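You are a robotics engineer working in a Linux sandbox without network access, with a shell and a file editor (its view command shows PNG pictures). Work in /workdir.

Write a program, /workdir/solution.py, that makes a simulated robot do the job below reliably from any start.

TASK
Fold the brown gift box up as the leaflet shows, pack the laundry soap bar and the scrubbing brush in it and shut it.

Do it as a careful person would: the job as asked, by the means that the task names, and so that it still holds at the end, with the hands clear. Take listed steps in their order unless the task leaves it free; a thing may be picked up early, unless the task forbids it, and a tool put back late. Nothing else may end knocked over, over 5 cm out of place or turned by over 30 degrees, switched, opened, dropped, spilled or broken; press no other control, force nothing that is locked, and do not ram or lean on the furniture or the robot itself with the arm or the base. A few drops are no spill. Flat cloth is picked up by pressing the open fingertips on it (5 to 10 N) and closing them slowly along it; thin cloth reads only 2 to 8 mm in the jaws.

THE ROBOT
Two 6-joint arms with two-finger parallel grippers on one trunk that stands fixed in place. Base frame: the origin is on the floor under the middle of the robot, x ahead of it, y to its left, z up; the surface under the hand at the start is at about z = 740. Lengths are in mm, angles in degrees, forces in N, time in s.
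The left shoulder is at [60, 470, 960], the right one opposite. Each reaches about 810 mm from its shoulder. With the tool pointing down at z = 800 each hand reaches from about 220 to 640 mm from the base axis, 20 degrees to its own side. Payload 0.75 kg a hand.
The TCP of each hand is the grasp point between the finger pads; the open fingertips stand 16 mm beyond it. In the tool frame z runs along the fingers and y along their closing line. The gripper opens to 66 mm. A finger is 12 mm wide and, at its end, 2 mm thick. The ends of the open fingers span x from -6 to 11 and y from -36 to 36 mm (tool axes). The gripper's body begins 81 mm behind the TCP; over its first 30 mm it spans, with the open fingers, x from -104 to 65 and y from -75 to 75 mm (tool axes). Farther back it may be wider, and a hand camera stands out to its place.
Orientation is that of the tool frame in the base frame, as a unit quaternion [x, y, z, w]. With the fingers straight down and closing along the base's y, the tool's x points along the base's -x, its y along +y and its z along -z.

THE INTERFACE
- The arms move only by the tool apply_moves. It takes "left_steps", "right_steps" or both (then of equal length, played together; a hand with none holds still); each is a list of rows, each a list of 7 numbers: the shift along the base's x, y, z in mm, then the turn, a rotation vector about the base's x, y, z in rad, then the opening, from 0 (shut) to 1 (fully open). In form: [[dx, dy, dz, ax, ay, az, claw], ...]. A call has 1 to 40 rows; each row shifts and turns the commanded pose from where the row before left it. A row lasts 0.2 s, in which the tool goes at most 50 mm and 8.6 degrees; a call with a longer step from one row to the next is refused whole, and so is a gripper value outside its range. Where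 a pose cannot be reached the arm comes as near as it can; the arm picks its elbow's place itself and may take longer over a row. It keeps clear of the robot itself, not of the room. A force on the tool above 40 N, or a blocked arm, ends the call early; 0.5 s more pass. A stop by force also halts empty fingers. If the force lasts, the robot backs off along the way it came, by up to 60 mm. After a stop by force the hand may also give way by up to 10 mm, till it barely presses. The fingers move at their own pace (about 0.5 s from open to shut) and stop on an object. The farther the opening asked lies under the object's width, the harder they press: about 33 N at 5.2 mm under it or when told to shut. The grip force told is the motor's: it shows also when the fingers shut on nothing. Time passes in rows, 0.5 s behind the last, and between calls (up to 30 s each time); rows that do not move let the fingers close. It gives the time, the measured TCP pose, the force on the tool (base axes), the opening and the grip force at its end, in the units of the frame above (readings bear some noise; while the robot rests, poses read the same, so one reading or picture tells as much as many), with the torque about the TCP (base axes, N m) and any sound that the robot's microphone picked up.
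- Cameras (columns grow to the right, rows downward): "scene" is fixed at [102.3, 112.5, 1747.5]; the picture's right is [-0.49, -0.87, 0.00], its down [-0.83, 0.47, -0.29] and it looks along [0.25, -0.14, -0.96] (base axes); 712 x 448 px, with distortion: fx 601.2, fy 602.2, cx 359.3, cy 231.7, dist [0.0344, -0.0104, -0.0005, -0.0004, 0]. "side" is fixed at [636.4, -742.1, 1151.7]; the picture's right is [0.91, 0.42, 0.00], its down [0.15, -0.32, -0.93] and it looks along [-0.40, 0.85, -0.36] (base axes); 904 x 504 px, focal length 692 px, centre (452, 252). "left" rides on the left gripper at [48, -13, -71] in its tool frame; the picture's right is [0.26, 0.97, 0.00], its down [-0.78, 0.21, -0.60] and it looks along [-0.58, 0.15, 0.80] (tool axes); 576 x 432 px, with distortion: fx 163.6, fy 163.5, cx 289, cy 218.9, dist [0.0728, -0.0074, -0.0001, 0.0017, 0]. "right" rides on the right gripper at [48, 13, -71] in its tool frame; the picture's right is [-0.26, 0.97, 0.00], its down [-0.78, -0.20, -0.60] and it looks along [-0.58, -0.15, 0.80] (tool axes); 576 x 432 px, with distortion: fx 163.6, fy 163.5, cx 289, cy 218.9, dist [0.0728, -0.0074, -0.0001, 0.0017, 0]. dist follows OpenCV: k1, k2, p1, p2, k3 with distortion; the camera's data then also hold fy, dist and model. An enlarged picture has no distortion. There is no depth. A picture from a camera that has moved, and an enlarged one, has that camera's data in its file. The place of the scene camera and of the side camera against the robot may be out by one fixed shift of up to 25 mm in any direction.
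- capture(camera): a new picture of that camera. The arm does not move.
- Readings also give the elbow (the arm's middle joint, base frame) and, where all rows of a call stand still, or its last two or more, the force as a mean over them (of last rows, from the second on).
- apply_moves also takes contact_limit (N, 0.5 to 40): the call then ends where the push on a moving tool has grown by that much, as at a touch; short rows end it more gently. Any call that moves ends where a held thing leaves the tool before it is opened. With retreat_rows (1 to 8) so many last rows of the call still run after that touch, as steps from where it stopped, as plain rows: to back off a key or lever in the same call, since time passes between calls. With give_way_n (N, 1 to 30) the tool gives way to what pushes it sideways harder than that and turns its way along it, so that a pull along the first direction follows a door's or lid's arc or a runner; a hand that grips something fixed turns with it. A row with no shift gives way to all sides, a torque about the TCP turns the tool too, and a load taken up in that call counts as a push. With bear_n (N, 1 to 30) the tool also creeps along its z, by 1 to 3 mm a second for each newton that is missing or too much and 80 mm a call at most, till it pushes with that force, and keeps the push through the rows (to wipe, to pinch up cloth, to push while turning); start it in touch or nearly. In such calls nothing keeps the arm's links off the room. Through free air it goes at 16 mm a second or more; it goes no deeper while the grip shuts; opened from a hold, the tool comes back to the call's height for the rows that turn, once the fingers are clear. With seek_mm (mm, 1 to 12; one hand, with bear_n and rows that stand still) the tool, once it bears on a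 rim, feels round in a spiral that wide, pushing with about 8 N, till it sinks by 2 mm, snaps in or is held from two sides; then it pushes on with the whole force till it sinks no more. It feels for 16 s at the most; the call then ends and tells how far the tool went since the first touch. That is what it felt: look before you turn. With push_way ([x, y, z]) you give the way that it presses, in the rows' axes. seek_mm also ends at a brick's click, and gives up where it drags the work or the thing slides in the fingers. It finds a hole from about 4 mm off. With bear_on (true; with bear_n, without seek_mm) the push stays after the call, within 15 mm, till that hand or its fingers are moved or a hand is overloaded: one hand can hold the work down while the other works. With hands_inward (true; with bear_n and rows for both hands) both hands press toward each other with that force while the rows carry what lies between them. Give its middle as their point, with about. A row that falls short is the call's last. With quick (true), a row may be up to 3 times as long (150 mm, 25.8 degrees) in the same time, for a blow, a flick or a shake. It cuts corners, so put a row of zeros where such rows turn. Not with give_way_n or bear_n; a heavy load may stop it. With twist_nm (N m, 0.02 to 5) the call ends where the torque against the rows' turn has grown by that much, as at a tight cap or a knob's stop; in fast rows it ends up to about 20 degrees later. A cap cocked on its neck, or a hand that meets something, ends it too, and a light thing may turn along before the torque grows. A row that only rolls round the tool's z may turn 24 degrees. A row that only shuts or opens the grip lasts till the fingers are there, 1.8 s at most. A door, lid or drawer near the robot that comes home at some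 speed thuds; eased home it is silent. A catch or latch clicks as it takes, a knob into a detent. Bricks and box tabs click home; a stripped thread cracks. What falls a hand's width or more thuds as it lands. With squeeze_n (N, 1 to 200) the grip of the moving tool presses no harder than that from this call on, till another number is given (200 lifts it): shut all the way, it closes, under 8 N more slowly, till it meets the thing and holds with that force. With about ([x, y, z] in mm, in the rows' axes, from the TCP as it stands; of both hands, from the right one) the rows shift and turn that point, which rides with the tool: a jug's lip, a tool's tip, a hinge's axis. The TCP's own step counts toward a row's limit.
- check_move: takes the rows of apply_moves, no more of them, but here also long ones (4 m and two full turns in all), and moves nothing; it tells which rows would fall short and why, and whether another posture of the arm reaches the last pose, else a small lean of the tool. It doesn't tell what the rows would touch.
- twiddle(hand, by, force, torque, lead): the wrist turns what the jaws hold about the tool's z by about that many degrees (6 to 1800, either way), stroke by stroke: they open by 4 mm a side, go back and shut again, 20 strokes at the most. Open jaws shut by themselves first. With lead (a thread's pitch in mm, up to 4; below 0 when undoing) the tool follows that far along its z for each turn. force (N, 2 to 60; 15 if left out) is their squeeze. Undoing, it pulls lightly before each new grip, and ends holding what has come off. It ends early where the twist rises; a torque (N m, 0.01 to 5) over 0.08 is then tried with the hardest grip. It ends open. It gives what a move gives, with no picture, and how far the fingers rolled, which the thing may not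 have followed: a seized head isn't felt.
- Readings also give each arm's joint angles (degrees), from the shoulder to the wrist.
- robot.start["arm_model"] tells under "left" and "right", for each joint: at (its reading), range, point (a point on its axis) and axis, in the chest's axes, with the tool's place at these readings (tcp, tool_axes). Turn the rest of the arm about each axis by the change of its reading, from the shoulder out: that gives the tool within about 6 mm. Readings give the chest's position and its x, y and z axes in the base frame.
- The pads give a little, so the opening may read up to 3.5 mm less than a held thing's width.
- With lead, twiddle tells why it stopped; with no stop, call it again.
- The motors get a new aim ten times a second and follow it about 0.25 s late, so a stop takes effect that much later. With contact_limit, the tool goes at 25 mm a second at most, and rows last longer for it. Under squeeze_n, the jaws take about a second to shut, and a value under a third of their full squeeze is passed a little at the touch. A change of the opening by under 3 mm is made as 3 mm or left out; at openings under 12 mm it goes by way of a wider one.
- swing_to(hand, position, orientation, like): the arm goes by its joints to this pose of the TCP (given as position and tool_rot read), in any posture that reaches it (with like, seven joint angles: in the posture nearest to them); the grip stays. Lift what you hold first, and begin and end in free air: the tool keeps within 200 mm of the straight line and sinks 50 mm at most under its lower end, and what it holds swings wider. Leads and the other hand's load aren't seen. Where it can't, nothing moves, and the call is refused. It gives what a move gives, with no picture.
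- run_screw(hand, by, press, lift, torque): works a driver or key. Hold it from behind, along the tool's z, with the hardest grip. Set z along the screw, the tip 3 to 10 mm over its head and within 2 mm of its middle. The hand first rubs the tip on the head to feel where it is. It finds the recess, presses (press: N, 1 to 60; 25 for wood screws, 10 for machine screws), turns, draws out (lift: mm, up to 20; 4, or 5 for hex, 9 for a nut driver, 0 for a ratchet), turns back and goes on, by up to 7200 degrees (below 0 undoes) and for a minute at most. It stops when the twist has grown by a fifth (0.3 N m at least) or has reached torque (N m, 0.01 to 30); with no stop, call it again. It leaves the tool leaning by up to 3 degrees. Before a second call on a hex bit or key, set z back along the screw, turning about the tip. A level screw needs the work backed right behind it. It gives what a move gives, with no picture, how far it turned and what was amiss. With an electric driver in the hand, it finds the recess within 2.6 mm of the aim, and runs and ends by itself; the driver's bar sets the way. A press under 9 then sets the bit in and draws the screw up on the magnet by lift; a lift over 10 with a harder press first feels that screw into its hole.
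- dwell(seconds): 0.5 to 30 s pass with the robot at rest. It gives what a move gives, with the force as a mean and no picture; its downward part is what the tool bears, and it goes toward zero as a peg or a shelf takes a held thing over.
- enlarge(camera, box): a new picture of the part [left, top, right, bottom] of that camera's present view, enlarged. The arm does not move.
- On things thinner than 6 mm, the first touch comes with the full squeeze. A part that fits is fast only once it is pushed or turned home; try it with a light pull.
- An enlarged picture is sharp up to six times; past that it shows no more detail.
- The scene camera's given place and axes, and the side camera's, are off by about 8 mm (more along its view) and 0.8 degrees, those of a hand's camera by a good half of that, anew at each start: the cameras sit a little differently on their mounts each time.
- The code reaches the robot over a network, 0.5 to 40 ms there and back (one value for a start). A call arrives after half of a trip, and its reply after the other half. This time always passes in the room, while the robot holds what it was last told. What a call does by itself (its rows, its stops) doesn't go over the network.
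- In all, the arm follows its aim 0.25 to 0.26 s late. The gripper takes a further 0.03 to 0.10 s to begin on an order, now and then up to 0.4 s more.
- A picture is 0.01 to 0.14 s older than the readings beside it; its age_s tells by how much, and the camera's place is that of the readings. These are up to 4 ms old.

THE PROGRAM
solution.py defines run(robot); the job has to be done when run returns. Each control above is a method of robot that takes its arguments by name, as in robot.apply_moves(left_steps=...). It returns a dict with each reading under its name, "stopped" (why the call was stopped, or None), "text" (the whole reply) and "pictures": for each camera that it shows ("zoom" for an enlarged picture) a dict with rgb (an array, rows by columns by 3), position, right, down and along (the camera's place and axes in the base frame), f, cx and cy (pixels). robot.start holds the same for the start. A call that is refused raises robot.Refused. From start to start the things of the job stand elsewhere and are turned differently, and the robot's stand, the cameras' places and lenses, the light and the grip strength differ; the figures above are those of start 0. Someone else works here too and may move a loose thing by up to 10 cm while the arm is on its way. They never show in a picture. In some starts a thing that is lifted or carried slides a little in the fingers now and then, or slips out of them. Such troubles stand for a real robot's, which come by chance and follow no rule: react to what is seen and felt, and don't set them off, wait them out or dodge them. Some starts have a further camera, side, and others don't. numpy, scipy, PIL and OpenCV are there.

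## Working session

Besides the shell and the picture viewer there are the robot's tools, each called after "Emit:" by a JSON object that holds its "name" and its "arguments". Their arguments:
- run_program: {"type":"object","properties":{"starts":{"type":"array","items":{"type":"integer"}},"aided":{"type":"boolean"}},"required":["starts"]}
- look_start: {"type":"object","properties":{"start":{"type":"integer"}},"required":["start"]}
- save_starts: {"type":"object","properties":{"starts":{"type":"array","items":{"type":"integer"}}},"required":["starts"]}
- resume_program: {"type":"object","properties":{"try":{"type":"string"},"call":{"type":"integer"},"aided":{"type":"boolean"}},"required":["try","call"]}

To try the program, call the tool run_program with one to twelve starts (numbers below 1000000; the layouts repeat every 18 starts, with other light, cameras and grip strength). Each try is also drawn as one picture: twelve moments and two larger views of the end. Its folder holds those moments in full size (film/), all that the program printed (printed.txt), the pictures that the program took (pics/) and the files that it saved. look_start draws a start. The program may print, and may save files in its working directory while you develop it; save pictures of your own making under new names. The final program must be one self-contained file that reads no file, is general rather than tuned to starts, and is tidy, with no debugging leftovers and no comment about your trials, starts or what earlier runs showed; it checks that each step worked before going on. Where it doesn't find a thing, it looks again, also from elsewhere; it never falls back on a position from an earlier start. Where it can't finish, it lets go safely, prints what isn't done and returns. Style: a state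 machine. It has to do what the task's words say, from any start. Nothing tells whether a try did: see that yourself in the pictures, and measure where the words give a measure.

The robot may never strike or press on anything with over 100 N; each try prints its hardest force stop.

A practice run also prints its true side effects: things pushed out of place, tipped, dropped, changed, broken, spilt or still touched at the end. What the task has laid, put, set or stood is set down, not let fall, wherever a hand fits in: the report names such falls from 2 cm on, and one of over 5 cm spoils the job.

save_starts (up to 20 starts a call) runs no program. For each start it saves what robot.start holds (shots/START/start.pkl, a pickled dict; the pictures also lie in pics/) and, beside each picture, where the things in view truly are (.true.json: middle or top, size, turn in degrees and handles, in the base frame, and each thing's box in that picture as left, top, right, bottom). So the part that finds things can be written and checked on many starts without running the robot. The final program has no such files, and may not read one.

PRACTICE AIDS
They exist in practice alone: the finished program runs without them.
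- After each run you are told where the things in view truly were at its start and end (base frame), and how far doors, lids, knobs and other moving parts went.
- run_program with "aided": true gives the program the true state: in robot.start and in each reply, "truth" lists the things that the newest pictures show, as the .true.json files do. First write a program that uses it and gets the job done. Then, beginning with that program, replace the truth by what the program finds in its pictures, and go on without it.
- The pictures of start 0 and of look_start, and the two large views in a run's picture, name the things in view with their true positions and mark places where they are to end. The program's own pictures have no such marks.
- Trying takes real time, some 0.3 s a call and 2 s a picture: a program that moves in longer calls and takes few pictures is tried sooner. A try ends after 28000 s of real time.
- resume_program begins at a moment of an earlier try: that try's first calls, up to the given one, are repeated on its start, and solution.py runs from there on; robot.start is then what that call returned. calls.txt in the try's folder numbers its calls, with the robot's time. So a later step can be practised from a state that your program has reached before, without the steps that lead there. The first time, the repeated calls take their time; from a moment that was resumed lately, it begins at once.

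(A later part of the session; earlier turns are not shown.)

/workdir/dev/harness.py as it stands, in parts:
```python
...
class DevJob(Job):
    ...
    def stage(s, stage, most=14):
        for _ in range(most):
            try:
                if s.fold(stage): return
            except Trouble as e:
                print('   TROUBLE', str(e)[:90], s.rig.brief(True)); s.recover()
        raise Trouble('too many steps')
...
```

```bash
cd /workdir && cat src/m7_job.py dev/harness.py dev/t1.py dev/resume.py dev/build.sh dev/pr.sh dev/feas2.py
```

```text
# ---------------------------------------------------------------- what is still to be folded

def across_from(side):
    return grid(-PANELS[side].out[0] * np.array([20, 45, 70]), (-100, -50, 0, 50, 100))


def ears_of(side):
    return [ear for ear in EARS if PANELS[ear].parent == side]


def side_steps(angles):
    steps = []
    for name in SIDES:
        if angles[name] < 5:
            steps.append(Nick(name, angles, (-40, 0, 40)))
        elif angles[name] < 78 and max(angles[ear] for ear in ears_of(name)) < 30:
            steps.append(Fold(name, angles, (-50, 0, 50), across_from(name)))
    return steps


def ear_steps(angles):
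    steps = []
    for side in SIDES:
        ears = [TuckEar(ear, angles) for ear in ears_of(side) if angles[ear] < 78]
        steps += ears if ears or angles[side] > 83 else [StandSide(side, angles, across_from(side))]
    return steps


def front_steps(angles):
    if angles["front wall"] > 82 and sum(angles[name] for name in ROLL) > 258:
        return [] if angles["tabs"] else [PressTabs(angles)]
    if angles["front wall"] > 30:
        return [RollOver(angles)]
    if edge_of("inner wall", angles)[2] > 6:
        return [RaiseFront(angles)]
    return [Nick("inner wall", angles, (-15, 0, 15))]


def lid_edge_steps(angles):
    steps = []
    for name in (*WINGS, "lid flap"):
        out = PANELS[name].out
        offsets = np.array([210.0, 222.0, 235.0]) * out[0] if name in WINGS else (-40, 0, 40)
        if angles[name] < 5:
            steps.append(Nick(name, angles, offsets))
        elif angles[name] < 82:
            spots = grid(-out[0] * np.array([20, 45, 65]), (110, 160, 205, 250)) if name in WINGS else grid((-50, 0, 50), (45, 105, 150))
            steps.append(Fold(name, angles, offsets, spots, top=175.0, press=22.0))
    return steps


def back_steps(angles):
    return [RaiseBack(angles)] if angles["back wall"] < 25 else []


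def lid_steps(angles):
    return [ShutLid(angles)] if angles["back wall"] + angles["lid"] < 172 else []


FOLDING = [side_steps, ear_steps, front_steps, lid_edge_steps, back_steps, lid_steps]


def steps_ahead(stage, angles):
    """The steps that will be needed in this stage and the next, each with its weight in choosing a place."""
    ahead = []
    for weight, wanted in zip((1.0, 0.3), FOLDING[FOLDING.index(stage) if stage in FOLDING else 2:]):
        while steps := wanted(angles):
            ahead += [(step, weight) for step in steps]
            for step in steps:
                angles = {**angles, **step.result}
    return ahead


def lookout(hand, target, distance):
    """A pose in which the hand's camera has a point on the table well in view, from the side of its own shoulder."""
    heading = (target - SHOULDER[hand]) * (1, 1, 0)
    lean = np.degrees(np.arcsin(np.clip((np.linalg.norm(heading) - 215) / (distance + WRIST_TO_TCP), 0.1, 0.72)))
    ahead = unit(heading) * sind(lean) - Z * cosd(lean)
    tcp = target - ahead * distance
    tcp -= unit(heading) * max(0, np.linalg.norm((tcp - ahead * WRIST_TO_TCP - SHOULDER[hand])[:2]) - 500)
    return Pose(tcp, tool_axes(ahead, np.cross(Z, heading)), 0.0)


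class Job:
    def __init__(self, robot):
        self.rig, self.sight = Rig(robot), Sight()
        self.world = self.scene = None
        self.doubtful = []
        self.done = {"tabs": 0, **dict.fromkeys(SIZES, 0)}

    def view(self, source, picture=None):
        rig = self.rig
        view = View(source, picture or rig.picture(source), rig.reading(source) if source in HANDS else None)
        view.camera = self.sight.camera(view)
        balls = [arm_balls(hand, *vars(rig.pose(hand)).values()) for hand in HANDS]
        view.mask(np.vstack(balls), np.tile(ARM_RADII, 2), [(Frame(np.eye(3), np.zeros(3)), *map(np.array, PLATFORM))])
        return view

    def close_up(self):
        """An enlarged view of the box from the scene camera."""
        size = np.array(self.scene.maps.shape[1::-1])
        pixels = self.scene.project(self.world.box(np.vstack(slabs(self.world.angles))))
        half = max(np.ptp(pixels, axis=0) / size * 0.5 + 0.07)
        if half > 0.42:
            return self.view("scene")
        middle = np.clip((pixels.min(0) + pixels.max(0)) / 2, half * size, (1 - half) * size)
        return self.view("scene", self.rig.enlarged("scene", [*(middle - half * size), *(middle + half * size)]))

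    def adopt(self):
        """Takes over what the sight has made of the last views."""
        self.world = replace(self.world, box=self.sight.box, angles={**self.sight.angles, **self.done})
        for hand in HANDS:
            self.rig.recalibrate(self.sight.calibration(hand))

    def see_room(self, views, anew):
        """Finds the loose things and, `anew`, the table's edge and the leaflet."""
        world, grounds = self.world, [Ground(view) for view in views]
        near = world.box.flat()
        for ground in grounds:
            ground.leave_out([world.box(corners) for corners in slabs(world.angles)])
        if anew:
            world.edge = find_edge(grounds, near)
            world.leaflet = find_leaflet(grounds, world.edge, near)[1]
        for ground in grounds:
            ground.leave_out([world.leaflet(LEAFLET)], 16)
            ground.known &= (ground.cells - world.edge.origin[:2]) @ world.edge.rot[:2, 0] > 0
        for name in SIZES:
            fit, frame = find_thing(name, grounds, near, 600)
            if fit > 0.6:
                world.things[name] = frame

    def first_look(self):
        views = [self.view(source, self.rig.robot.start["pictures"][source]) for source in ("scene", *HANDS)]
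        for view in views[1:]:
            self.sight.see_fingers(view)
        self.sight.search_box(views, np.array([400.0, 0.0, 0.0]), 450, 180)
        self.sight.refine(views, rounds=9)
        self.scene, self.world = views[0], World(self.sight.box, None, None, {}, self.sight.angles)
        self.adopt()
        self.see_room(views, anew=True)
        self.survey(wide=True)

    def survey(self, wide=False):
        """Draws both hands back, and looks at the box with their cameras and the scene camera."""
        world, doubtful = self.world, self.doubtful
        corners = [corners for name, corners in zip(PANELS, slabs(world.angles)) if name in doubtful or not doubtful]
        target = world.box(np.vstack(corners).mean(0) * (0.7, 0.7, 0))
        travel(self.rig, world, {hand: lookout(hand, target, 420 if wide else 300) for hand in HANDS})
        views = [self.view("scene") if wide else self.close_up(), *map(self.view, HANDS)]
        self.sight.track(views, doubtful)
        self.doubtful = []
        self.adopt()
        self.see_room(views, wide)

    def glance(self, hands, slid=1.0):
        """Makes sure from close by that the box is where it was, and learns how the hands stand to it."""
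        self.sight.loosen(slid)
        if not self.sight.try_refine([self.view(hand) for hand in hands]):
            raise Trouble("the box is not where it was")
        self.adopt()
        return self.world.box

    def expect(self, angles):
        for name, angle in angles.items():
            if name in CREASES:
                self.sight.assume_angle(name, angle, 6.0)
            else:
                self.done[name] = angle
        self.adopt()

    def parked(self, hand):
        return Pose(*arm_forward(hand, PARKED[hand])[:2], 0.0)

    def slide_to(self, goal):
        step = Slide(self.world.angles)
        grips, place = step.plan(self.world, goal)
        travel(self.rig, self.world, {hand: grips[hand].keys[0].seen_from(self.world.box) for hand in HANDS})
        self.glance(HANDS)
        step.perform(self, grips, place)
        self.sight.assume(Sight.PART["box"], place, (8, 8, 4))
        self.adopt()
        self.survey()

    def carry_out(self, step, plan):
        goals = {plan.hand: plan.way.keys[0].seen_from(self.world.box)}
        if plan.anchor:
            goals[OTHER[plan.hand]] = plan.anchor.keys[0].seen_from(self.world.box)
        travel(self.rig, self.world, {OTHER[plan.hand]: self.parked(OTHER[plan.hand]), **goals})
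        self.rig.settle(*goals, within=3, tries=1)
        self.glance([OTHER[plan.hand] if plan.anchor else plan.hand])
        self.doubtful = [name for name in step.result if name in CREASES]
        step.perform(self, plan)
        self.expect(step.result)
        self.survey()

    def withdraw(self):
        """Takes the load off both hands, and draws them back and up from whatever they touch."""
        rig, paths = self.rig, {}
        for hand in HANDS:
            here = rig.pose(hand)
            if here.tcp[2] < TABLE_Z + 170:
                here = here.opened(min(JAW, here.width + 10) if here.width > 2 else 0)
                back = here.shifted(Z * 12 - here.rot[:, 2] * 30)
                paths[hand] = [here, here, back, back.shifted(Z * 70)]
        if paths:
            rig.move(paths, step=15, squeeze_n=200)

    def recover(self):
        self.withdraw()
        self.survey()

    def fold(self, stage):
        """Does one step of a stage, or slides the box to where one can be done. True once the stage is complete."""
        steps = stage(self.world.angles)
        plans = [(plan, step) for step in steps if (plan := best_plan(step, self.world)) and plan.cost < BEARABLE]
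        if plans:
            plan, step = min(plans, key=lambda pair: pair[0].cost)
            self.carry_out(step, plan)
        elif steps:
            self.slide_to(choose_place(self.world, steps, steps_ahead(stage, self.world.angles)))
        return not steps


# ================= dev harness (real sight, truth only for printing) =================
import pickle, base64, time as _time
np.set_printoptions(precision=1, suppress=True, linewidth=200)
I = lambda v: ','.join(f'{x:.0f}' for x in v)
SHORT = {k: ''.join(w[0] for w in k.split()) for k in CREASES}
SAVED = None

class DevRig(Rig):
    def __init__(s, robot):
        s.T = {}; s.fresh = set(); s.shots = []; s.log = []; s.aim = {}; s.calls = -1
        super().__init__(robot); s.take(robot.start)
    def take(s, r):
        for t in r.get('truth') or []: s.T[t['name'].replace('brown gift box ', '')] = t
        if r.get('truth'): s.fresh = {t['name'].replace('brown gift box ', '') for t in r['truth']}
        s.calls += 1
        if 'left_position' in r:
            for l in r['text'].split('\n'):
                if not l.startswith(('stop', 't:', 'left_', 'right_', 'chest', 'left joints allow', 'right joints allow')): print('   NOTE', l[:200])
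        s.log.append(({h: (p.tcp, p.rot) for h, p in s.aim.items()}, {k: v for k, v in r.items() if k != 'pictures'}))
        return super().take(r)
    def true_box(s):
        b = s.T['brown gift box']; return on_table([*b['centre'][:2], b['yaw']])
    def true_angles(s): return {k: s.T[k]['now'] if k in s.T else 0.0 for k in CREASES}
    told = {}
    def brief(s, changes=False):
        if not s.T: return f"t={s.reply['t']:.0f} #{s.calls}"
        b = s.T['brown gift box']; old, s.told = s.told, s.true_angles()
        return f"t={s.reply['t']:.0f} #{s.calls} ({b['centre'][0]:.0f},{b['centre'][1]:.0f},{b['yaw']:.0f}{'^%d' % b['tilt'] if b['tilt'] else ''}) " + ' '.join(f"{SHORT[k]}={v:.{int(abs(v) < 9)}f}{'' if k in s.fresh else '?'}" for k, v in s.true_angles().items() if (abs(v - old.get(k, 0)) if changes else abs(v)) > 0.6)
    def zoom(s, c, X, half):
        p = s.cams[c]
        d = np.asarray(X, float) - p['position']; z = d @ p['along']
        u = p['cx'] + p['f'] * (d @ p['right']) / z; v = p['cy'] + p['f'] * (d @ p['down']) / z
        H, W = p['rgb'].shape[:2]; a = half * p['f'] / z; b = a * H / W
        u = np.clip(u, a, W - a); v = np.clip(v, b, H - b)
        s.enlarged(c, [max(0, u - a), max(0, v - b), min(W, u + a), min(H, v + b)])

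class DevJob(Job):
    verbose = False; plan = None
    def __init__(s, robot):
        super().__init__(robot); s.rig = DevRig(robot); s.marks = {}; s.shots = []; s.pending = []
        s.rig.cams = dict(robot.start.get('pictures', {}))
        if SAVED:
            d = pickle.loads(base64.b64decode(SAVED)); P = lambda t: Pose(*t); F = lambda t: Frame(*t)
            s.sight.state, s.sight.cov = d['sight']; r = s.rig; r.calls = d['calls']; r.lead = d['lead']
            r.calibration = {h: s.sight.calibration(h) for h in HANDS}
            r.aim = {h: P(d['aim'][h]) for h in HANDS}; r.sent = {h: P(d['sent'][h]) for h in HANDS}
            s.world = World(s.sight.box, F(d['edge']), F(d['leaflet']), {k: F(v) for k, v in d['things'].items()}, s.sight.angles)
            r.cams = {c: {**p, 'rgb': np.zeros(p['rgb'], np.uint8)} for c, p in d['cams'].items()}
            s.scene = View('scene', r.cams['scene']); s.scene.camera = s.sight.camera(s.scene); vars(s).update(d.get('more', {})); s.adopt()
    def state(s):
        r, w, U = s.rig, s.world, lambda o: tuple(vars(o).values())
        return dict(sight=(s.sight.state.copy(), s.sight.cov.copy()), calls=r.calls, lead=dict(r.lead), aim={h: U(r.aim[h]) for h in HANDS}, sent={h: U(r.sent[h]) for h in HANDS},
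                    edge=U(w.edge), leaflet=U(w.leaflet), things={k: U(v) for k, v in w.things.items()}, cams={c: {**p, 'rgb': p['rgb'].shape} for c, p in r.cams.items() if c not in HANDS},
                    more={k: pickle.loads(pickle.dumps(getattr(s, k))) for k in ('done',) if hasattr(s, k)})
    def mark(s): s.marks[s.rig.calls] = s.state()
    def view(s, source, picture=None):
        picture = picture or s.rig.picture(source)
        ok, png = cv2.imencode('.png', picture['rgb'])
        s.pending.append((source, {**picture, 'rgb': png}, {k: v for k, v in s.rig.reply.items() if k not in ('pictures', 'truth', 'text')}))
        s.before = (s.sight.state.copy(), s.sight.cov.copy())
        return super().view(source, picture)
    def seen(s, tag, doubtful=()):
        s.shots.append(dict(tag=tag, views=s.pending, before=s.before, after=s.sight.state.copy(), doubtful=list(doubtful), truth=dict(s.rig.T), calls=s.rig.calls)); s.pending = []
        if not s.rig.T: return ' '.join([I(s.sight.state[:3]), *[f'{SHORT[k]}={v:.0f}' for k, v in s.sight.angles.items() if abs(v) > 2]])
        d = s.sight.state[:3] - s.rig.true_box().flat(); d[2] = wrap(d[2]); T = s.rig.true_angles()
        return f'err {I(d)} ' + ' '.join(f'{SHORT[k]}{v - T[k]:+.0f}' for k, v in s.sight.angles.items() if abs(v - T[k]) > 2.5)
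    def survey(s, **k):
        doubtful = list(s.doubtful)
        try: super().survey(**k)
        finally: print('   done', s.rig.brief(not s.verbose), '|', s.seen('survey', doubtful)); s.mark()
    def glance(s, hands, **k):
        try: return super().glance(hands, **k)
        finally:
            e = s.seen('glance')
            if s.verbose: print('   glance', e)
    def note(s, tag):
        if not s.verbose: return
        rig, h = s.rig, s.plan.hand; inv = s.world.box.inverse()
        print("  ", tag, "tip", I(inv(rig.pose(h).tip(getattr(s.plan.way.style, 'finger', 0)))), 'F', I(inv.rot @ rig.effort(h)), 'A', I(inv.rot @ rig.effort(OTHER[h])), rig.brief(True))
    def carry_out(s, step, plan):
        s.plan = plan; k = plan.way.keys[1]
        print('==', type(step).__name__, step.name, plan.hand, f'cost {plan.cost:.1f}', *(['z', I(k.rot[:, 2] * 10), 'tip', I(k.tip()), *(['anchor', I(plan.anchor.style), I(plan.anchor.keys[1].rot[:, 2] * 10)] if plan.anchor else [])] if s.verbose else []))
        super().carry_out(step, plan)
    def slide_to(s, goal):
        print('== Slide', I(goal), f'cpu {_time.process_time():.0f}'); super().slide_to(np.array(goal, float))
    def stage(s, stage, most=14):
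        for _ in range(most):
            try:
                if s.fold(stage): return
            except Trouble as e:
                print('   TROUBLE', str(e)[:90], s.rig.brief(True)); s.recover()
        raise Trouble('too many steps')
    def note_slide(s, place, poses):
        if s.verbose > 1: print('   slide', I(place), *[f"lag {I(poses[h].tcp - s.rig.pose(h).tcp)} F {I(s.rig.effort(h))}" for h in HANDS], s.rig.brief()[:30])
    def room(s):
        w = s.world; print('   edge', I(w.edge.flat()), 'leaflet', I(w.leaflet.flat()), *[f'{k} {I(v.flat())}' for k, v in w.things.items()])

def run(robot):
    job = DevJob(robot)
    try: main(job)
    except Exception:
        import traceback; print(traceback.format_exc()[-900:])
    finally:
        print('END', job.rig.brief()); print(' ' * 2600)
        for n, o in (('log', job.rig.log), ('shots', job.shots), ('marks', job.marks)): pickle.dump(o, open(n + '.pkl', 'wb'))

def main(job):
    if not SAVED: job.first_look(); job.room()
    for stage in FOLDING[:2]:
        job.stage(stage, 9)
    job.stage(lambda a: front_steps(a) if a['front wall'] < 25 else [], 5)
# usage: resume.py RUN CALL -> dev/saved.py (put it after harness.py in the build)
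import sys,glob,pickle,base64
m=pickle.load(open(glob.glob('/workdir/runs/'+sys.argv[1]+'*')[-1]+'/marks.pkl','rb'))
if len(sys.argv)<3: print(list(m)); sys.exit()
open('/workdir/dev/saved.py','w').write('\nSAVED = %r\n'%base64.b64encode(pickle.dumps(m[int(sys.argv[2])])))
#!/bin/bash
# dev/build.sh [dev files...]  -> solution.py
cd /workdir
cat src/m*.py "$@" > solution.py
python3 -c "import ast;ast.parse(open('solution.py').read())"
#!/bin/bash
# last run's prints, optionally grepped
d=$(ls -d /workdir/runs/${RUN}* | tail -1); echo $d
grep -v '^ *$' $d/printed.txt | grep -E "${1:-.}" | cut -c1-${W:-170}
from feas import *
A={k:0.0 for k in CREASES}; A.update({k:87.0 for k in SIDES}); A.update({k:92.0 for k in EARS}); A.update({'front wall':38,'inner wall':9,'tabs':0})
Y_=(-120,-90,-60,-30,0,30,60,90,120,150,180,210); P=dict(xs=(330,400,470),ys=(0,110),yaws=Y_)
which=sys.argv[1:]
def sh(step):
    if not which or type(step).__name__ in which: show(step,A,**P)
sh(RollOver(A)); A.update(dict.fromkeys(ROLL,90.0)); sh(PressTabs(A))
for k in range(2):
    for st in lid_edge_steps(A): sh(st); A={**A,**st.result}
A.update(dict.fromkeys((*WINGS,'lid flap'),96.0))
st=RaiseBack(A); sh(st); A={**A,**st.result}
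sh(ShutLid(A))
```

```bash
cd /workdir && cat src/m4_vision.py
```

```text
# ---------------------------------------------------------------- seeing the box

class View:
    """One picture. Cardboard stands out by its `tone`, the log of red over blue, whatever the light."""

    def __init__(self, source, picture, reading=None):
        self.source, self.reading = source, reading
        axes = np.stack([picture[key] for key in ("right", "down", "along")], 1)
        self.camera = self.given = Frame(Rotation.from_matrix(axes).as_matrix(), np.array(picture["position"], float))
        self.focal = np.array([picture["f"], picture.get("fy", picture["f"])])
        self.centre = np.array([picture["cx"], picture["cy"]])
        self.lens = np.array(picture.get("dist", np.zeros(5)), float)
        log = np.log(cv2.GaussianBlur(np.float32(picture["rgb"]), (0, 0), 0.7) + 8)
        lit = log.max(-1) > np.percentile(log[..., 0], 85) - 1.15
        self.maps = np.dstack([log[..., 0] - log[..., 2], log.mean(-1), cv2.erode(np.float32(lit), np.ones((3, 3)))])

    def gain(self, square):
        return 1 + square * (self.lens[0] + square * (self.lens[1] + square * self.lens[4]))

    def project(self, points):
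        """The pixels of points in the base frame; far outside the picture for what the lens cannot show."""
        local = (points - self.camera.origin) @ self.camera.rot
        x, y = (local[..., i] / np.maximum(local[..., 2], 1e-3) for i in (0, 1))
        square = np.minimum(x * x + y * y, 5.0)
        gain, (p1, p2) = self.gain(square), self.lens[2:4]
        bent = np.stack([x * gain + 2 * p1 * x * y + p2 * (square + 2 * x * x),
                         y * gain + 2 * p2 * x * y + p1 * (square + 2 * y * y)], -1)
        return np.where(square[..., None] < 5, self.centre + self.focal * bent, -9999.0)

    def sample(self, pixels):
        """Tone, lightness and whether they can be trusted, at an array of pixels."""
        flat = np.float32(pixels).reshape(-1, 2)
        padded = np.pad(flat, ((0, -len(flat) % 512 or 512), (0, 0))).reshape(-1, 512, 2)
        found = cv2.remap(self.maps, padded, None, cv2.INTER_LINEAR, borderMode=cv2.BORDER_CONSTANT)
        return found.reshape(-1, 3)[:len(flat)].reshape(*pixels.shape[:-1], 3)

    def mask(self, balls, radii, blocks):
        """Leaves out of the picture these spheres and these cuboids, each given as a frame and two corners."""
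        height, width = self.maps.shape[:2]
        bent = (np.dstack(np.meshgrid(np.arange(1.5, width, 4), np.arange(1.5, height, 4))) - self.centre) / self.focal
        straight = bent
        for _ in range(6):
            straight = bent / self.gain(np.minimum((straight * straight).sum(-1, keepdims=True), 5))
        rays = unit(np.dstack([straight, np.ones(straight.shape[:2])])) @ self.camera.rot.T
        balls = balls - self.camera.origin
        reach = np.linalg.norm(balls, axis=1)
        apart = reach > radii + 8
        hidden = (rays @ balls[apart].T > np.sqrt(reach[apart] ** 2 - radii[apart] ** 2)).any(-1)
        for frame, low, high in blocks:
            eye, way = frame.inverse()(self.camera.origin), rays @ frame.rot + 1e-9
            near, far = np.sort([(low - eye) / way, (high - eye) / way], 0)
            hidden |= np.maximum(near.max(-1), 0) < far.min(-1)
        self.maps[..., 2] *= cv2.resize(np.float32(~hidden), (width, height))


class Outline:
    """The panels as convex slabs, and their outlines cut into short straight pieces, on the flat blank."""
    PIECE = 17.0

    def __init__(self):
        self.names = list(PANELS)
        self.planes = np.tile([0.0, 0.0, 1.0, BOARD], (len(PANELS), 10, 1))
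        self.planes[:, -1] = 0, 0, -1, 0
        pieces = []
        for number, panel in enumerate(PANELS.values()):
            corners = np.pad(panel.outline, ((0, 0), (0, 1)))
            for edge, (a, b) in enumerate(zip(corners, np.roll(corners, 1, 0))):
                out = unit(np.cross(b - a, Z))
                out *= np.sign(out @ (a - corners.mean(0)))
                self.planes[number, edge] = *out, out @ a
                count = int(np.ceil(np.linalg.norm(b - a) / self.PIECE))
                pieces += [(number, a + (b - a) * (i + 0.5) / count, (b - a) / count, out) for i in range(count)]
        self.panel, self.middle, self.span, self.out = map(np.array, zip(*pieces))
        tabs = (self.middle[:, 1] < -195) & (abs(abs(self.middle[:, 0]) - 52) < 16)
        self.middle[tabs] -= Y * 2.4
        self.carries = np.array([[crease in lineage(name) for crease in CREASES] for name in PANELS])

    def posed(self, box, angles):
        """The rotations and origins of all panels in the base frame."""
        frames = panel_frames(angles)
        return (box.rot @ np.array([frames[name].rot for name in self.names]),
                box(np.array([frames[name].origin for name in self.names])))

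    def first_hit(self, rots, origins, eye, points):
        """How far beyond each point the ray from the eye first meets a panel, and which one."""
        normals = self.planes[..., :3] @ np.swapaxes(rots, 1, 2)
        gaps = self.planes[..., 3] - (normals * (eye - origins)[:, None]).sum(-1)
        rates = (unit(points - eye) @ normals.reshape(-1, 3).T).reshape(-1, *gaps.shape) + 1e-12
        enter = np.where(rates < 0, gaps / rates, 0).max(-1)
        leave = np.where(rates > 0, gaps / rates, np.inf).min(-1)
        hits = np.where(enter < leave, enter, np.inf)
        return hits.min(-1) - np.linalg.norm(points - eye, axis=-1), hits.argmin(-1)

    def contours(self, view, rots, origins, among=None):
        """The pieces of outline that the camera sees against the table or against cardboard well behind them."""
        chosen = np.arange(len(self.panel)) if among is None else np.flatnonzero(among[self.panel])
        panel, eye = self.panel[chosen], view.camera.origin
        middle, span, out = ((rots[panel] @ part[chosen, :, None])[..., 0] for part in (self.middle, self.span, self.out))
        up, middle = rots[panel, :, 2], middle + origins[panel]
        sight = eye - middle - up * BOARD / 2
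        above, before = (sight * up).sum(-1, keepdims=True), (sight * out).sum(-1, keepdims=True)
        on_top = (above > 0) != (before > 0)
        middle = middle + up * BOARD * on_top
        across = unit(out * abs(above) + up * abs(before) * (2 * on_top - 1))
        stride = view.project(middle + across) - view.project(middle)
        seen = np.flatnonzero(view.sample(view.project(middle + across))[:, 1] > 0)
        behind, backing = self.first_hit(rots, origins, eye, middle[seen] + across[seen] * 2.5)
        inside, _ = self.first_hit(rots, origins, eye, middle[seen] - across[seen] * 0.7)
        flush = (abs(((middle[seen] - origins[backing]) * rots[backing, :, 2]).sum(-1)) < 7) & (behind < np.inf)
        kept = (behind > 7) & (inside > -9) & ~flush
        seen = seen[kept]
        return Contours(panel[seen], middle[seen], span[seen], across[seen], stride[seen], np.isinf(behind[kept]))


@dataclass
class Contours:
    """Pieces of the box's contours in one view. `across` points away from the cardboard; `stride` is a mm of it in pixels."""
    panel: np.ndarray
    middle: np.ndarray
    span: np.ndarray
    across: np.ndarray
    stride: np.ndarray
    bare: np.ndarray

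    @property
    def scale(self):
        return np.linalg.norm(self.stride, axis=-1)

    def evidence(self, view, reach):
        """How much it looks like such a contour, from 0 to 1, at each pixel up to `reach` from where it should be."""
        points = view.project(self.middle[:, None] + self.span[:, None] * np.linspace(-0.4, 0.4, 5)[:, None])
        steps = np.arange(-reach - 2, reach + 3)[:, None] * unit(self.stride)[:, None, None]
        found = view.sample(points[:, :, None] + steps)
        profile, trusted = found.mean(1), found[..., 2].mean(1) > 0.7
        drop = (profile[:, :-4] + profile[:, 1:-3] - profile[:, 3:-1] - profile[:, 4:]) / 2
        strength = np.where(self.bare[:, None], np.maximum(drop[..., 0], 0) / 0.15, abs(drop[..., 1]) / 0.2)
        return strength ** 2 / (1 + strength ** 2), trusted[:, :-4] & trusted[:, 4:], strength

    def offsets(self, view, spread):
        """How far out each piece is seen, in mm, and how sure that is. `spread` is the doubt beforehand, in pixels."""
        reach = int(min(40, 2.5 * spread.max(initial=0) + 2))
        likeness, trusted, strength = self.evidence(view, reach)
        peaks = (strength[:, 1:-1] >= strength[:, :-2]) & (strength[:, 1:-1] > strength[:, 2:]) & trusted[:, 1:-1]
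        steps = np.arange(1 - reach, reach)
        scores = np.where(peaks, likeness[:, 1:-1] ** 2 * np.exp(-0.5 * (steps / spread[:, None]) ** 2), 0)
        best, rows = scores.argmax(1), np.arange(len(scores))
        low, top, high = (strength[rows, best + i] for i in range(3))
        shift = steps[best] + 0.5 * (high - low) / np.maximum(2 * top - low - high, 1e-6)
        return shift / self.scale, scores.max(1) / (scores.sum(1) + 0.06)

    def support(self, view, slack):
        """For each piece, from -1 to 1, whether the picture shows it within `slack` mm; 0 where it cannot tell."""
        likeness, trusted, _ = self.evidence(view, 4)
        near = np.exp(-0.5 * (np.arange(-4, 5) / (1.0 + slack * self.scale[:, None])) ** 4)
        length = np.linalg.norm(view.project(self.middle + self.span) - view.project(self.middle), axis=-1)
        weight = trusted[:, 4] * np.minimum(length / 12, 1) * np.where(self.bare, 1, 0.7)
        return weight * np.clip(3 * ((likeness * trusted * near).max(1) - 0.42), -1, 1), weight


OUTLINE = Outline()


class Ground:
    """A view laid onto the table top: how much warmer and how much lighter than the table each cell looks."""
    CELL = 4.0
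    CORNER = np.array([40.0, -660.0])
    SHAPE = (220, 330)

    def __init__(self, view):
        self.eye = view.camera.origin
        self.cells = self.CORNER + self.CELL * np.moveaxis(np.indices(self.SHAPE), 0, -1)
        tone, light, trust = np.moveaxis(view.sample(view.project(np.dstack([self.cells, np.full(self.SHAPE, TABLE_Z)]))), -1, 0)
        self.known = (trust > 0.9) & (np.linalg.norm(self.cells - self.eye[:2], axis=-1) < 4 * (self.eye[2] - TABLE_Z))
        middle = self.known & (abs(self.cells - (450, 0)) < (230, 450)).all(-1)
        self.known &= middle.sum() > 500
        grey = np.percentile(tone[middle], 18) if self.known.any() else 0.0
        self.warmth = tone - grey
        self.lightness = light - (np.median(light[middle & (abs(self.warmth) < 0.08)]) if self.known.any() else 0.0)

    def rising(self, values, low, high):
        """-1 up to `low`, 1 from `high` on, 0 where the cell was not seen."""
        return np.float32(np.interp(values, (low, high), (-1, 1)) * self.known)

    def cover(self, solids, shape, corner):
        """Which cells of a map with that corner are hidden by convex solids, given by their corners."""
        covered = np.zeros(shape, np.uint8)
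        for corners in solids:
            scale = (self.eye[2] - TABLE_Z) / np.maximum(self.eye[2] - corners[:, 2:], 100)
            shadow = (self.eye[:2] + (corners[:, :2] - self.eye[:2]) * scale - corner) / self.CELL
            cv2.fillConvexPoly(covered, cv2.convexHull(np.int32(shadow[:, ::-1] * 8)), 1, cv2.LINE_8, 3)
        return covered

    def leave_out(self, solids, margin=8):
        grown = np.ones((2 * int(margin / self.CELL) + 1,) * 2)
        self.known &= cv2.dilate(self.cover(solids, self.SHAPE, self.CORNER), grown) == 0

    def match(self, likeness, place, solids, rim):
        """How well solids that stand at `place` would fit at each cell instead."""
        extent = abs(np.vstack(solids) - (*place[:2], TABLE_Z)).max(0)
        half = int(min(130, (extent[:2].max() + extent[2] + 2.5 * rim) / self.CELL))
        shape = self.cover(solids, (2 * half + 1, 2 * half + 1), place[:2] - half * self.CELL)
        template = shape - cv2.GaussianBlur(np.float32(shape), (0, 0), rim / self.CELL)
        return cv2.matchTemplate(np.pad(likeness, half), template, cv2.TM_CCORR) / (abs(template).sum() + 1e-6)


def best_place(grounds, likenesses, solids, near, reach, yaws, rim):
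    """The place on the table, within reach of `near`, where solids fit best, and how well they fit there."""
    allowed = np.linalg.norm(grounds[0].cells - near[:2], axis=-1) < reach
    best = (-np.inf, None)
    for yaw in yaws:
        frame = on_table([*near[:2], yaw])
        fit = sum(ground.match(likeness, near, [frame(corners) for corners in solids], rim)
                  for ground, likeness in zip(grounds, likenesses))
        cell = np.unravel_index(np.where(allowed, fit, -np.inf).argmax(), fit.shape)
        if fit[cell] > best[0]:
            best = (fit[cell], np.array([*grounds[0].cells[cell], yaw]))
    return best


def slabs(angles):
    """The corners of each panel, in the box frame."""
    return [frame(np.pad(PANELS[name].outline, ((0, 0), (0, 1)), constant_values=BOARD))
            for name, frame in panel_frames(angles).items()]


def block(name):
    """The corners of a loose thing, from the middle of its foot."""
    return np.array(list(itertools.product((-0.5, 0.5), (-0.5, 0.5), (0, 1)))) * SIZES[name]


def find_edge(grounds, near):
    """The table's edge next to the robot: a line with floor on this side of it and table on the other."""
    cells = grounds[0].cells
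    floor = sum(np.interp(ground.warmth, (0.07, 0.17), (-1, 1)) * ground.known for ground in grounds)
    floor = np.clip(floor + 0.15 * (cells[..., 0] < 200), -1, 1) * (np.linalg.norm(cells - near[:2], axis=-1) < 480)
    best = (-np.inf, None)
    for yaw in range(-64, 65, 2):
        depth = np.clip(cells @ (cosd(yaw), sind(yaw)) / Ground.CELL + 20, 0, None).astype(int)
        both, table = (np.cumsum(np.bincount(depth.ravel(), part.ravel())) for part in (floor, np.minimum(floor, 0)))
        lines = np.arange(40, 20 + near[:2] @ (cosd(yaw), sind(yaw)) / Ground.CELL, dtype=int)
        gains = 2 * both[lines] - both[lines - 15] - both[lines + 6] + table[lines]
        if len(lines) and gains.max() > best[0]:
            best = (gains.max(), on_table([*(turn(Z, yaw)[:2, 0] * Ground.CELL * (lines[gains.argmax()] - 19)), yaw]))
    return best[1]


def find_leaflet(grounds, edge, near):
    """The foot of the leaflet, a light board that leans back, and how well it fits."""
    likenesses = [ground.rising(cv2.morphologyEx(ground.lightness, cv2.MORPH_CLOSE, np.ones((7, 7))), 0.12, 0.32)
                  for ground in grounds]
    place = np.array([*(near[:2] + edge.rot[:2, 0] * 300), edge.flat()[2]])
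    for reach, turns in ((260, range(-30, 31, 6)), (50, range(-6, 7, 2))):
        fit, place = best_place(grounds, likenesses, [LEAFLET], place, reach, place[2] + np.array(turns), 25)
    return fit, on_table(place)


def find_thing(name, grounds, near, reach):
    """Where the blue and white soap bar or the wooden brush lies, and how well it fits."""
    if name == "brush":
        likenesses = [ground.rising(np.maximum(ground.warmth, -ground.lightness - 0.4), 0.25, 0.5) for ground in grounds]
    else:
        likenesses = [ground.rising(np.maximum(-ground.warmth, ground.lightness - abs(ground.warmth)), 0.15, 0.4)
                      for ground in grounds]
    place = np.array([*near[:2], 0.0])
    for reach, turns in ((reach, range(0, 180, 12)), (30, range(-12, 13, 3))):
        fit, place = best_place(grounds, likenesses, [block(name)], place, reach, place[2] + np.array(turns), 9)
    return fit, on_table(place)


def twist(before, after):
    """The small motion from one frame to another, as the shift of the base's origin and the turn."""
    spin = to_rotvec(after.rot @ before.rot.T)
    return np.append(after.origin - before.origin - np.cross(spin, before.origin), spin)


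FINGER_OUTLINE = np.array([(15.6, 17.5, -20), (8.75, 0.3, 16.4), (-1.25, 0, 15.6), (-17.7, 4.5, -30)])


class Sight:
    """A Kalman filter over the box's place, its creases, and how the arms and the cameras truly stand."""
    PART = {"box": slice(0, 3), "angles": slice(3, 17), "left": slice(17, 35), "right": slice(35, 53), "scene": slice(53, 59)}
    DRIFT = np.concatenate([[0.3, 0.3, 0.1], np.full(14, 0.5), Calibration.DRIFT, Calibration.DRIFT, [0.3] * 3, [0.01] * 3])

    def __init__(self):
        self.state = np.zeros(len(self.DRIFT))
        self.cov = np.diag(np.concatenate([self.DRIFT[:17], Calibration.SPREAD, Calibration.SPREAD, [14] * 3, [0.6] * 3]) ** 2)

    @property
    def box(self):
        return on_table(self.state[:3])

    @property
    def angles(self):
        return dict(zip(CREASES, self.state[self.PART["angles"]].tolist()))

    def calibration(self, hand):
        return Calibration(hand, self.state[self.PART[hand]])

    def assume(self, index, values, spreads):
        """Forgets what was known of a part of the state, and takes these values for it."""
        index = np.atleast_1d(np.arange(len(self.state))[index])
        self.state[index], self.cov[index], self.cov[:, index] = values, 0, 0
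        self.cov[index, index] = np.square(spreads)

    def loosen(self, slid):
        self.cov[:3, :3] += np.diag([slid, slid, slid / 2.5]) ** 2

    def assume_angle(self, name, angle, spread):
        self.assume(3 + CREASES.index(name), angle, spread)

    def camera(self, view, change=0.0):
        values = self.state[self.PART[view.source]] + change
        if view.source not in HANDS:
            return nudged(view.given, values)
        calibration = Calibration(view.source, values)
        return calibration.camera(calibration.true_pose(view.reading))

    def camera_twists(self, view):
        steps = np.eye(len(self.state[self.PART[view.source]])) * 0.05
        return np.array([twist(self.camera(view), self.camera(view, step)) for step in steps]).T / 0.05

    def box_twists(self, rots, origins):
        """How a unit of each of the box's coordinates, and a degree of each crease, move what they carry."""
        points, axes = (np.array(part)[..., None] for part in zip(*map(crease_axis, CREASES)))
        points = np.vstack([self.box.origin, (rots[1:] @ points)[..., 0] + origins[1:]])
        axes = np.radians(np.vstack([Z, (rots[1:] @ axes)[..., 0]]))
        return np.vstack([np.eye(6)[:2], np.hstack([np.cross(points, axes), axes])]).T

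    def refine(self, views, among=None, rounds=7):
        """Takes in what the views show of the contours of the panels, looking ever closer round where they should be."""
        start, prior = self.state.copy(), self.cov + np.diag(self.DRIFT ** 2)
        firmness, cov = np.linalg.inv(prior), 0.0
        twists = [self.camera_twists(view) for view in views]
        for width in 0.55 ** np.arange(rounds):
            posed_panels, found = OUTLINE.posed(self.box, self.angles), []
            box_twists = self.box_twists(*posed_panels)
            for view, camera_twists in zip(views, twists):
                view.camera = self.camera(view)
                contours = OUTLINE.contours(view, *posed_panels, among)
                wrenches = np.hstack([contours.across, np.cross(contours.middle, contours.across)])
                rows = np.zeros((len(wrenches), len(start)))
                rows[:, :17] = wrenches @ box_twists
                rows[:, 3:17] *= OUTLINE.carries[contours.panel]
                rows[:, self.PART[view.source]] = -wrenches @ camera_twists
                doubt = np.sqrt((rows @ (prior * width ** 2 + cov) * rows).sum(1))
                offsets, sure = contours.offsets(view, doubt * contours.scale + 1.2)
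                noise = (0.6 / contours.scale) ** 2 + np.where(contours.bare, 0.6, 1.5) ** 2 + (doubt / 4) ** 2
                found.append((rows, offsets, sure, noise))
            rows, offsets, sure, noise = map(np.concatenate, zip(*found))
            weights = sure / noise
            for _ in range(5):
                cov = np.linalg.inv(firmness + rows.T @ (rows * weights[:, None]))
                change = cov @ (rows.T @ (weights * offsets) - firmness @ (self.state - start))
                weights = sure / (noise + (offsets - rows @ change) ** 2)
            self.state = self.state + change
        self.cov = cov
        for view in views:
            view.camera = self.camera(view)

    def support(self, views, angles, among=None, slack=1.0):
        """For each panel, how much speaks for its contours on balance, and how much of them is in view."""
        posed_panels, sums = OUTLINE.posed(self.box, angles), np.zeros((2, len(PANELS)))
        for view in views:
            contours = OUTLINE.contours(view, *posed_panels, among)
            sums += [np.bincount(contours.panel, part, len(PANELS)) for part in contours.support(view, slack)]
        return sums

    def see_fingers(self, view):
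        """Finds how a hand's camera sits on its mount from the dark outlines of the open fingers."""
        corners = np.array([(FINGER_OUTLINE + Y * view.reading.width / 2) * (1, finger, 1) for finger in (1, -1)])
        points = corners[:, :-1, None] + np.diff(corners, axis=1)[:, :, None] * np.linspace(0.2, 0.8, 6)[:, None]
        values, firmness = np.zeros(6), np.diag(Calibration.SPREAD[Calibration.MOUNT] ** -2)

        def pixels(mount):
            view.camera = Calibration(view.source, np.append(np.zeros(12), mount)).mount
            return view.project(points)

        for reach in (22, 9, 7, 5, 5):
            at = pixels(values)
            out = unit(at[:, :, -1] - at[:, :, 0])[:, :, None, ::-1] * (1, -1)
            out = out * np.sign(((at - at[:, ::2].mean((1, 2))[:, None, None]) * out).sum(-1).mean(-1))[..., None, None]
            steps = np.arange(-reach, reach, 0.5)
            light = view.sample(at[..., None, :] + steps[:, None] * out[..., None, :])[..., 1]
            rise = light[..., 4:] - light[..., :-4]
            near = abs(steps - steps[rise.argmax(-1) + 2][..., None] - 0.5) < 3
            slope = np.maximum(np.gradient(np.exp(light), axis=-1), 0) * near + 1e-9
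            offsets, sure = (slope @ steps / slope.sum(-1)).ravel(), rise.max(-1) > 0.5
            sure[:, 1] &= reach < 8
            rows = np.array([((pixels(values + step) - at) * out).sum(-1).ravel() for step in np.eye(6) * 0.1]).T / 0.1
            change = np.zeros(6)
            for misfit in (20, reach / 3, reach / 6, reach / 6):
                weights = 2 * sure.ravel() / (1 + ((offsets - rows @ change) / misfit) ** 2)
                cov = np.linalg.inv(firmness + rows.T @ (rows * weights[:, None]))
                change = cov @ (rows.T @ (weights * offsets) - firmness @ values)
            values = values + change
        mount = slice(self.PART[view.source].stop - 6, self.PART[view.source].stop)
        self.assume(mount, values, 0)
        self.cov[mount, mount] = 1.5 * cov
        view.camera = self.camera(view)

    def search_box(self, views, near, reach, turn_by):
        """Looks for the box all over a part of the table."""
        grounds = [Ground(view) for view in views]
        likenesses = [ground.rising(ground.warmth, 0.2, 0.45) for ground in grounds]
        yaws = near[2] + np.arange(-turn_by, turn_by + 1, 5)
        self.assume(self.PART["box"], best_place(grounds, likenesses, slabs(self.angles), near, reach, yaws, 14)[1], (8, 8, 2.5))

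    def agreement(self, views, among=None):
        """From -1 to 1, how well the views show the box as it is taken to be."""
        support, weight = self.support(views, self.angles, among).sum(1)
        return support / (weight + 4)

    def try_refine(self, views, among=None):
        """Refines, but goes back to what was known before if the views do not agree with the outcome."""
        before = self.state.copy(), self.cov.copy()
        self.refine(views, among)
        if self.agreement(views, among) > 0.35:
            return True
        self.state, self.cov = before
        for view in views:
            view.camera = self.camera(view)
        return False

    def scan(self, views, among, names, choices, margin):
        """Takes that one of these settings of some creases which the views show best, by a margin over the present one."""
        angles = self.angles
        choices = np.vstack([[angles[name] for name in names], choices])
        scores = np.array([self.support(views, {**angles, **dict(zip(names, choice))}, among, 1.5)[0].sum() for choice in choices])
        best = np.argmax(scores - margin * np.minimum(abs(choices - choices[0]).sum(1) / 15, 1))
        if best:
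            for name, angle in zip(names, choices[best]):
                self.assume_angle(name, angle, 3.0)

    def track(self, views, doubtful):
        """Finds the box in new views, and the angles of the creases named and of any others that do not fit."""
        def carried(creases):
            return OUTLINE.carries[:, np.isin(CREASES, list(creases))].any(1)

        place = self.state[:3].copy()
        self.loosen(5.0)
        for reach, turn_by in ((40, 15), (170, 45), (500, 180), (None, None)):
            if self.try_refine(views, ~carried(doubtful)):
                break
            if reach is None:
                self.assume(self.PART["box"], place, (5, 5, 2.5))
                raise Trouble("the box is not to be seen")
            self.search_box(views, place, reach, turn_by)
        for name in CREASES:
            among = carried([name]) & ~carried(other for other in doubtful if name in lineage(other)[1:])
            support, weight = self.support(views, self.angles, among, 1.5).sum(1)
            if name == "wall top" or not (name in doubtful or support < 0.2 * weight - 1):
                continue
            names, choices = [name], np.arange(-48 if name in EARS else 0, 121, 3)[:, None]
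            if name == "inner wall":
                names, choices = ROLL[1:], [(part * bend, bend - part * bend) for bend in range(0, 181, 5) for part in (0.1, 0.3, 0.5)]
            self.scan(views, among, names, choices, 1.5 if name in doubtful else 5.0)
        if not self.try_refine(views):
            raise Trouble("the box does not look as it should")
```

```bash
cd /workdir && cat > dev/t5.py <<'EOF'

def main(job):
    job.verbose = True
    job.stage(front_steps, 5)
    job.stage(lid_edge_steps, 14)
    job.stage(back_steps, 4)
    job.stage(lid_steps, 3)
EOF
python3 dev/resume.py 051 398 && dev/build.sh dev/harness.py dev/saved.py dev/t5.py && echo ok; ls runs | tail -5
```

```text
ok
049_start15
050_start15
051_start15
052_start15
053_start15
```

Emit:
{"name": "resume_program", "arguments": {"try": "051_start15", "call": 398, "aided": true}}

```text
start 15: the program ran to its end; ended at 640 s after 112 calls; force stops 4, the hardest at 49 N; side effects: none; picture: runs/054_start15/film.png
truly, at the start (base frame, mm): brown gift box middle [398.0, 58.0, 741.0], turned 38.0 degrees; laundry soap bar middle [357.0, -330.0, 754.0], turned 12.0 degrees; brown gift box inside top [397.0, 60.0, 743.0], turned 38.0 degrees; scrubbing brush middle [336.0, -225.0, 755.0], turned 8.0 degrees; brown gift box back wall middle [333.0, 141.0, 741.0], turned to -0.0 degrees (shut 90.0, open 0.0); brown gift box left back ear middle [240.0, 65.0, 741.0], turned to 0.0 degrees (shut 90.0, open 0.0); brown gift box left side middle [303.0, -16.0, 741.0], turned to 0.0 degrees (shut 90.0, open 0.0); brown gift box lid middle [271.0, 220.0, 741.0], turned to -0.0 degrees (shut 90.0, open 0.0); brown gift box right back ear middle [429.0, 213.0, 741.0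], turned to 0.0 degrees (shut 90.0, open 0.0); brown gift box right side middle [493.0, 133.0, 741.0], turned to -0.0 degrees (shut 90.0, open 0.0); brown gift box left lid wing middle [184.0, 156.0, 741.0], turned to 0.0 degrees (shut 90.0, open 0.0); brown gift box left front ear middle [367.0, -96.0, 741.0], turned to -0.0 degrees (shut 90.0, open 0.0); brown gift box front wall middle [463.0, -24.0, 741.0], turned to -0.0 degrees (shut 90.0, open 0.0); brown gift box right lid wing middle [355.0, 290.0, 741.0], turned to 0.0 degrees (shut 90.0, open 0.0); brown gift box wall top middle [483.0, -50.0, 741.0], turned to -0.0 degrees (shut 90.0, open 0.0); brown gift box right front ear middle [556.0, 52.0, 741.0], turned to -0.0 degrees (shut 90.0, open 0.0)
truly, at the end (base frame, mm): brown gift box middle [391.0, 47.0, 742.0], turned -20.0 degrees; laundry soap bar middle [357.0, -330.0, 754.0], turned 12.0 degrees; brown gift box inside top [392.0, 49.0, 743.0], turned -20.0 degrees; scrubbing brush middle [336.0, -225.0, 755.0], turned 8.0 degrees; brown gift box left side middle [304.0, 79.0, 770.0], turned to 86.7 degrees (shut 90.0, open 0.0); brown gift box left back ear middle [356.0, 137.0, 772.0], turned to 91.1 degrees (shut 90.0, open 0.0); brown gift box inner wall middle [361.0, -37.0, 810.0], turned to 41.4 degrees (shut 90.0, open 0.0); brown gift box wall top middle [353.0, -58.0, 789.0], turned to 48.7 degrees (shut 90.0, open 0.0); brown gift box left front ear middle [307.0, 3.0, 772.0], turned to 95.6 degrees (shut 90.0, open 0.0); brown gift box front wall middle [359.0, -42.0, 764.0], turned to 51.2 degrees (shut 90.0, open 0.0); brown gift box left lid wing middle [361.0, 280.0, 742.0], turned to 0.1 degrees (shut 90.0, open 0.0); brown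 gift box back wall middle [427.0, 146.0, 742.0], turned to -0.0 degrees (shut 90.0, open 0.0); brown gift box right back ear middle [475.0, 90.0, 772.0], turned to 97.2 degrees (shut 90.0, open 0.0); brown gift box right front ear middle [427.0, -42.0, 772.0], turned to 92.8 degrees (shut 90.0, open 0.0); brown gift box lid middle [462.0, 240.0, 741.0], turned to 0.0 degrees (shut 90.0, open 0.0); brown gift box right side middle [479.0, 15.0, 770.0], turned to 86.4 degrees (shut 90.0, open 0.0)
truly, parts that move: brown gift box back wall turns from 90 (shut) to 0 (open) degrees: -0 at the start, -0 to 2.6 on the way, -0 at the end; brown gift box left back ear turns from 90 (shut) to 0 (open) degrees: 0 at the start, 0 to 91.5 on the way, 91.1 at the end; brown gift box left side turns from 90 (shut) to 0 (open) degrees: 0 at the start, 0 to 91.5 on the way, 86.7 at the end; brown gift box lid turns from 90 (shut) to 0 (open) degrees: -0 at the start, -0 to 0.2 on the way, 0 at the end; brown gift box right back ear turns from 90 (shut) to 0 (open) degrees: 0 at the start, 0 to 97.5 on the way, 97.2 at the end; brown gift box right side turns from 90 (shut) to 0 (open) degrees: -0 at the start, -0 to 91.5 on the way, 86.4 at the end; brown gift box left lid wing turns from 90 (shut) to 0 (open) degrees: 0 at the start, 0 to 0.1 on the way, 0.1 at the end; brown gift box left front ear turns from 90 (shut) to 0 (open) degrees: -0 at the start, -0 to 115.4 on the way, 95.6 at the end
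```

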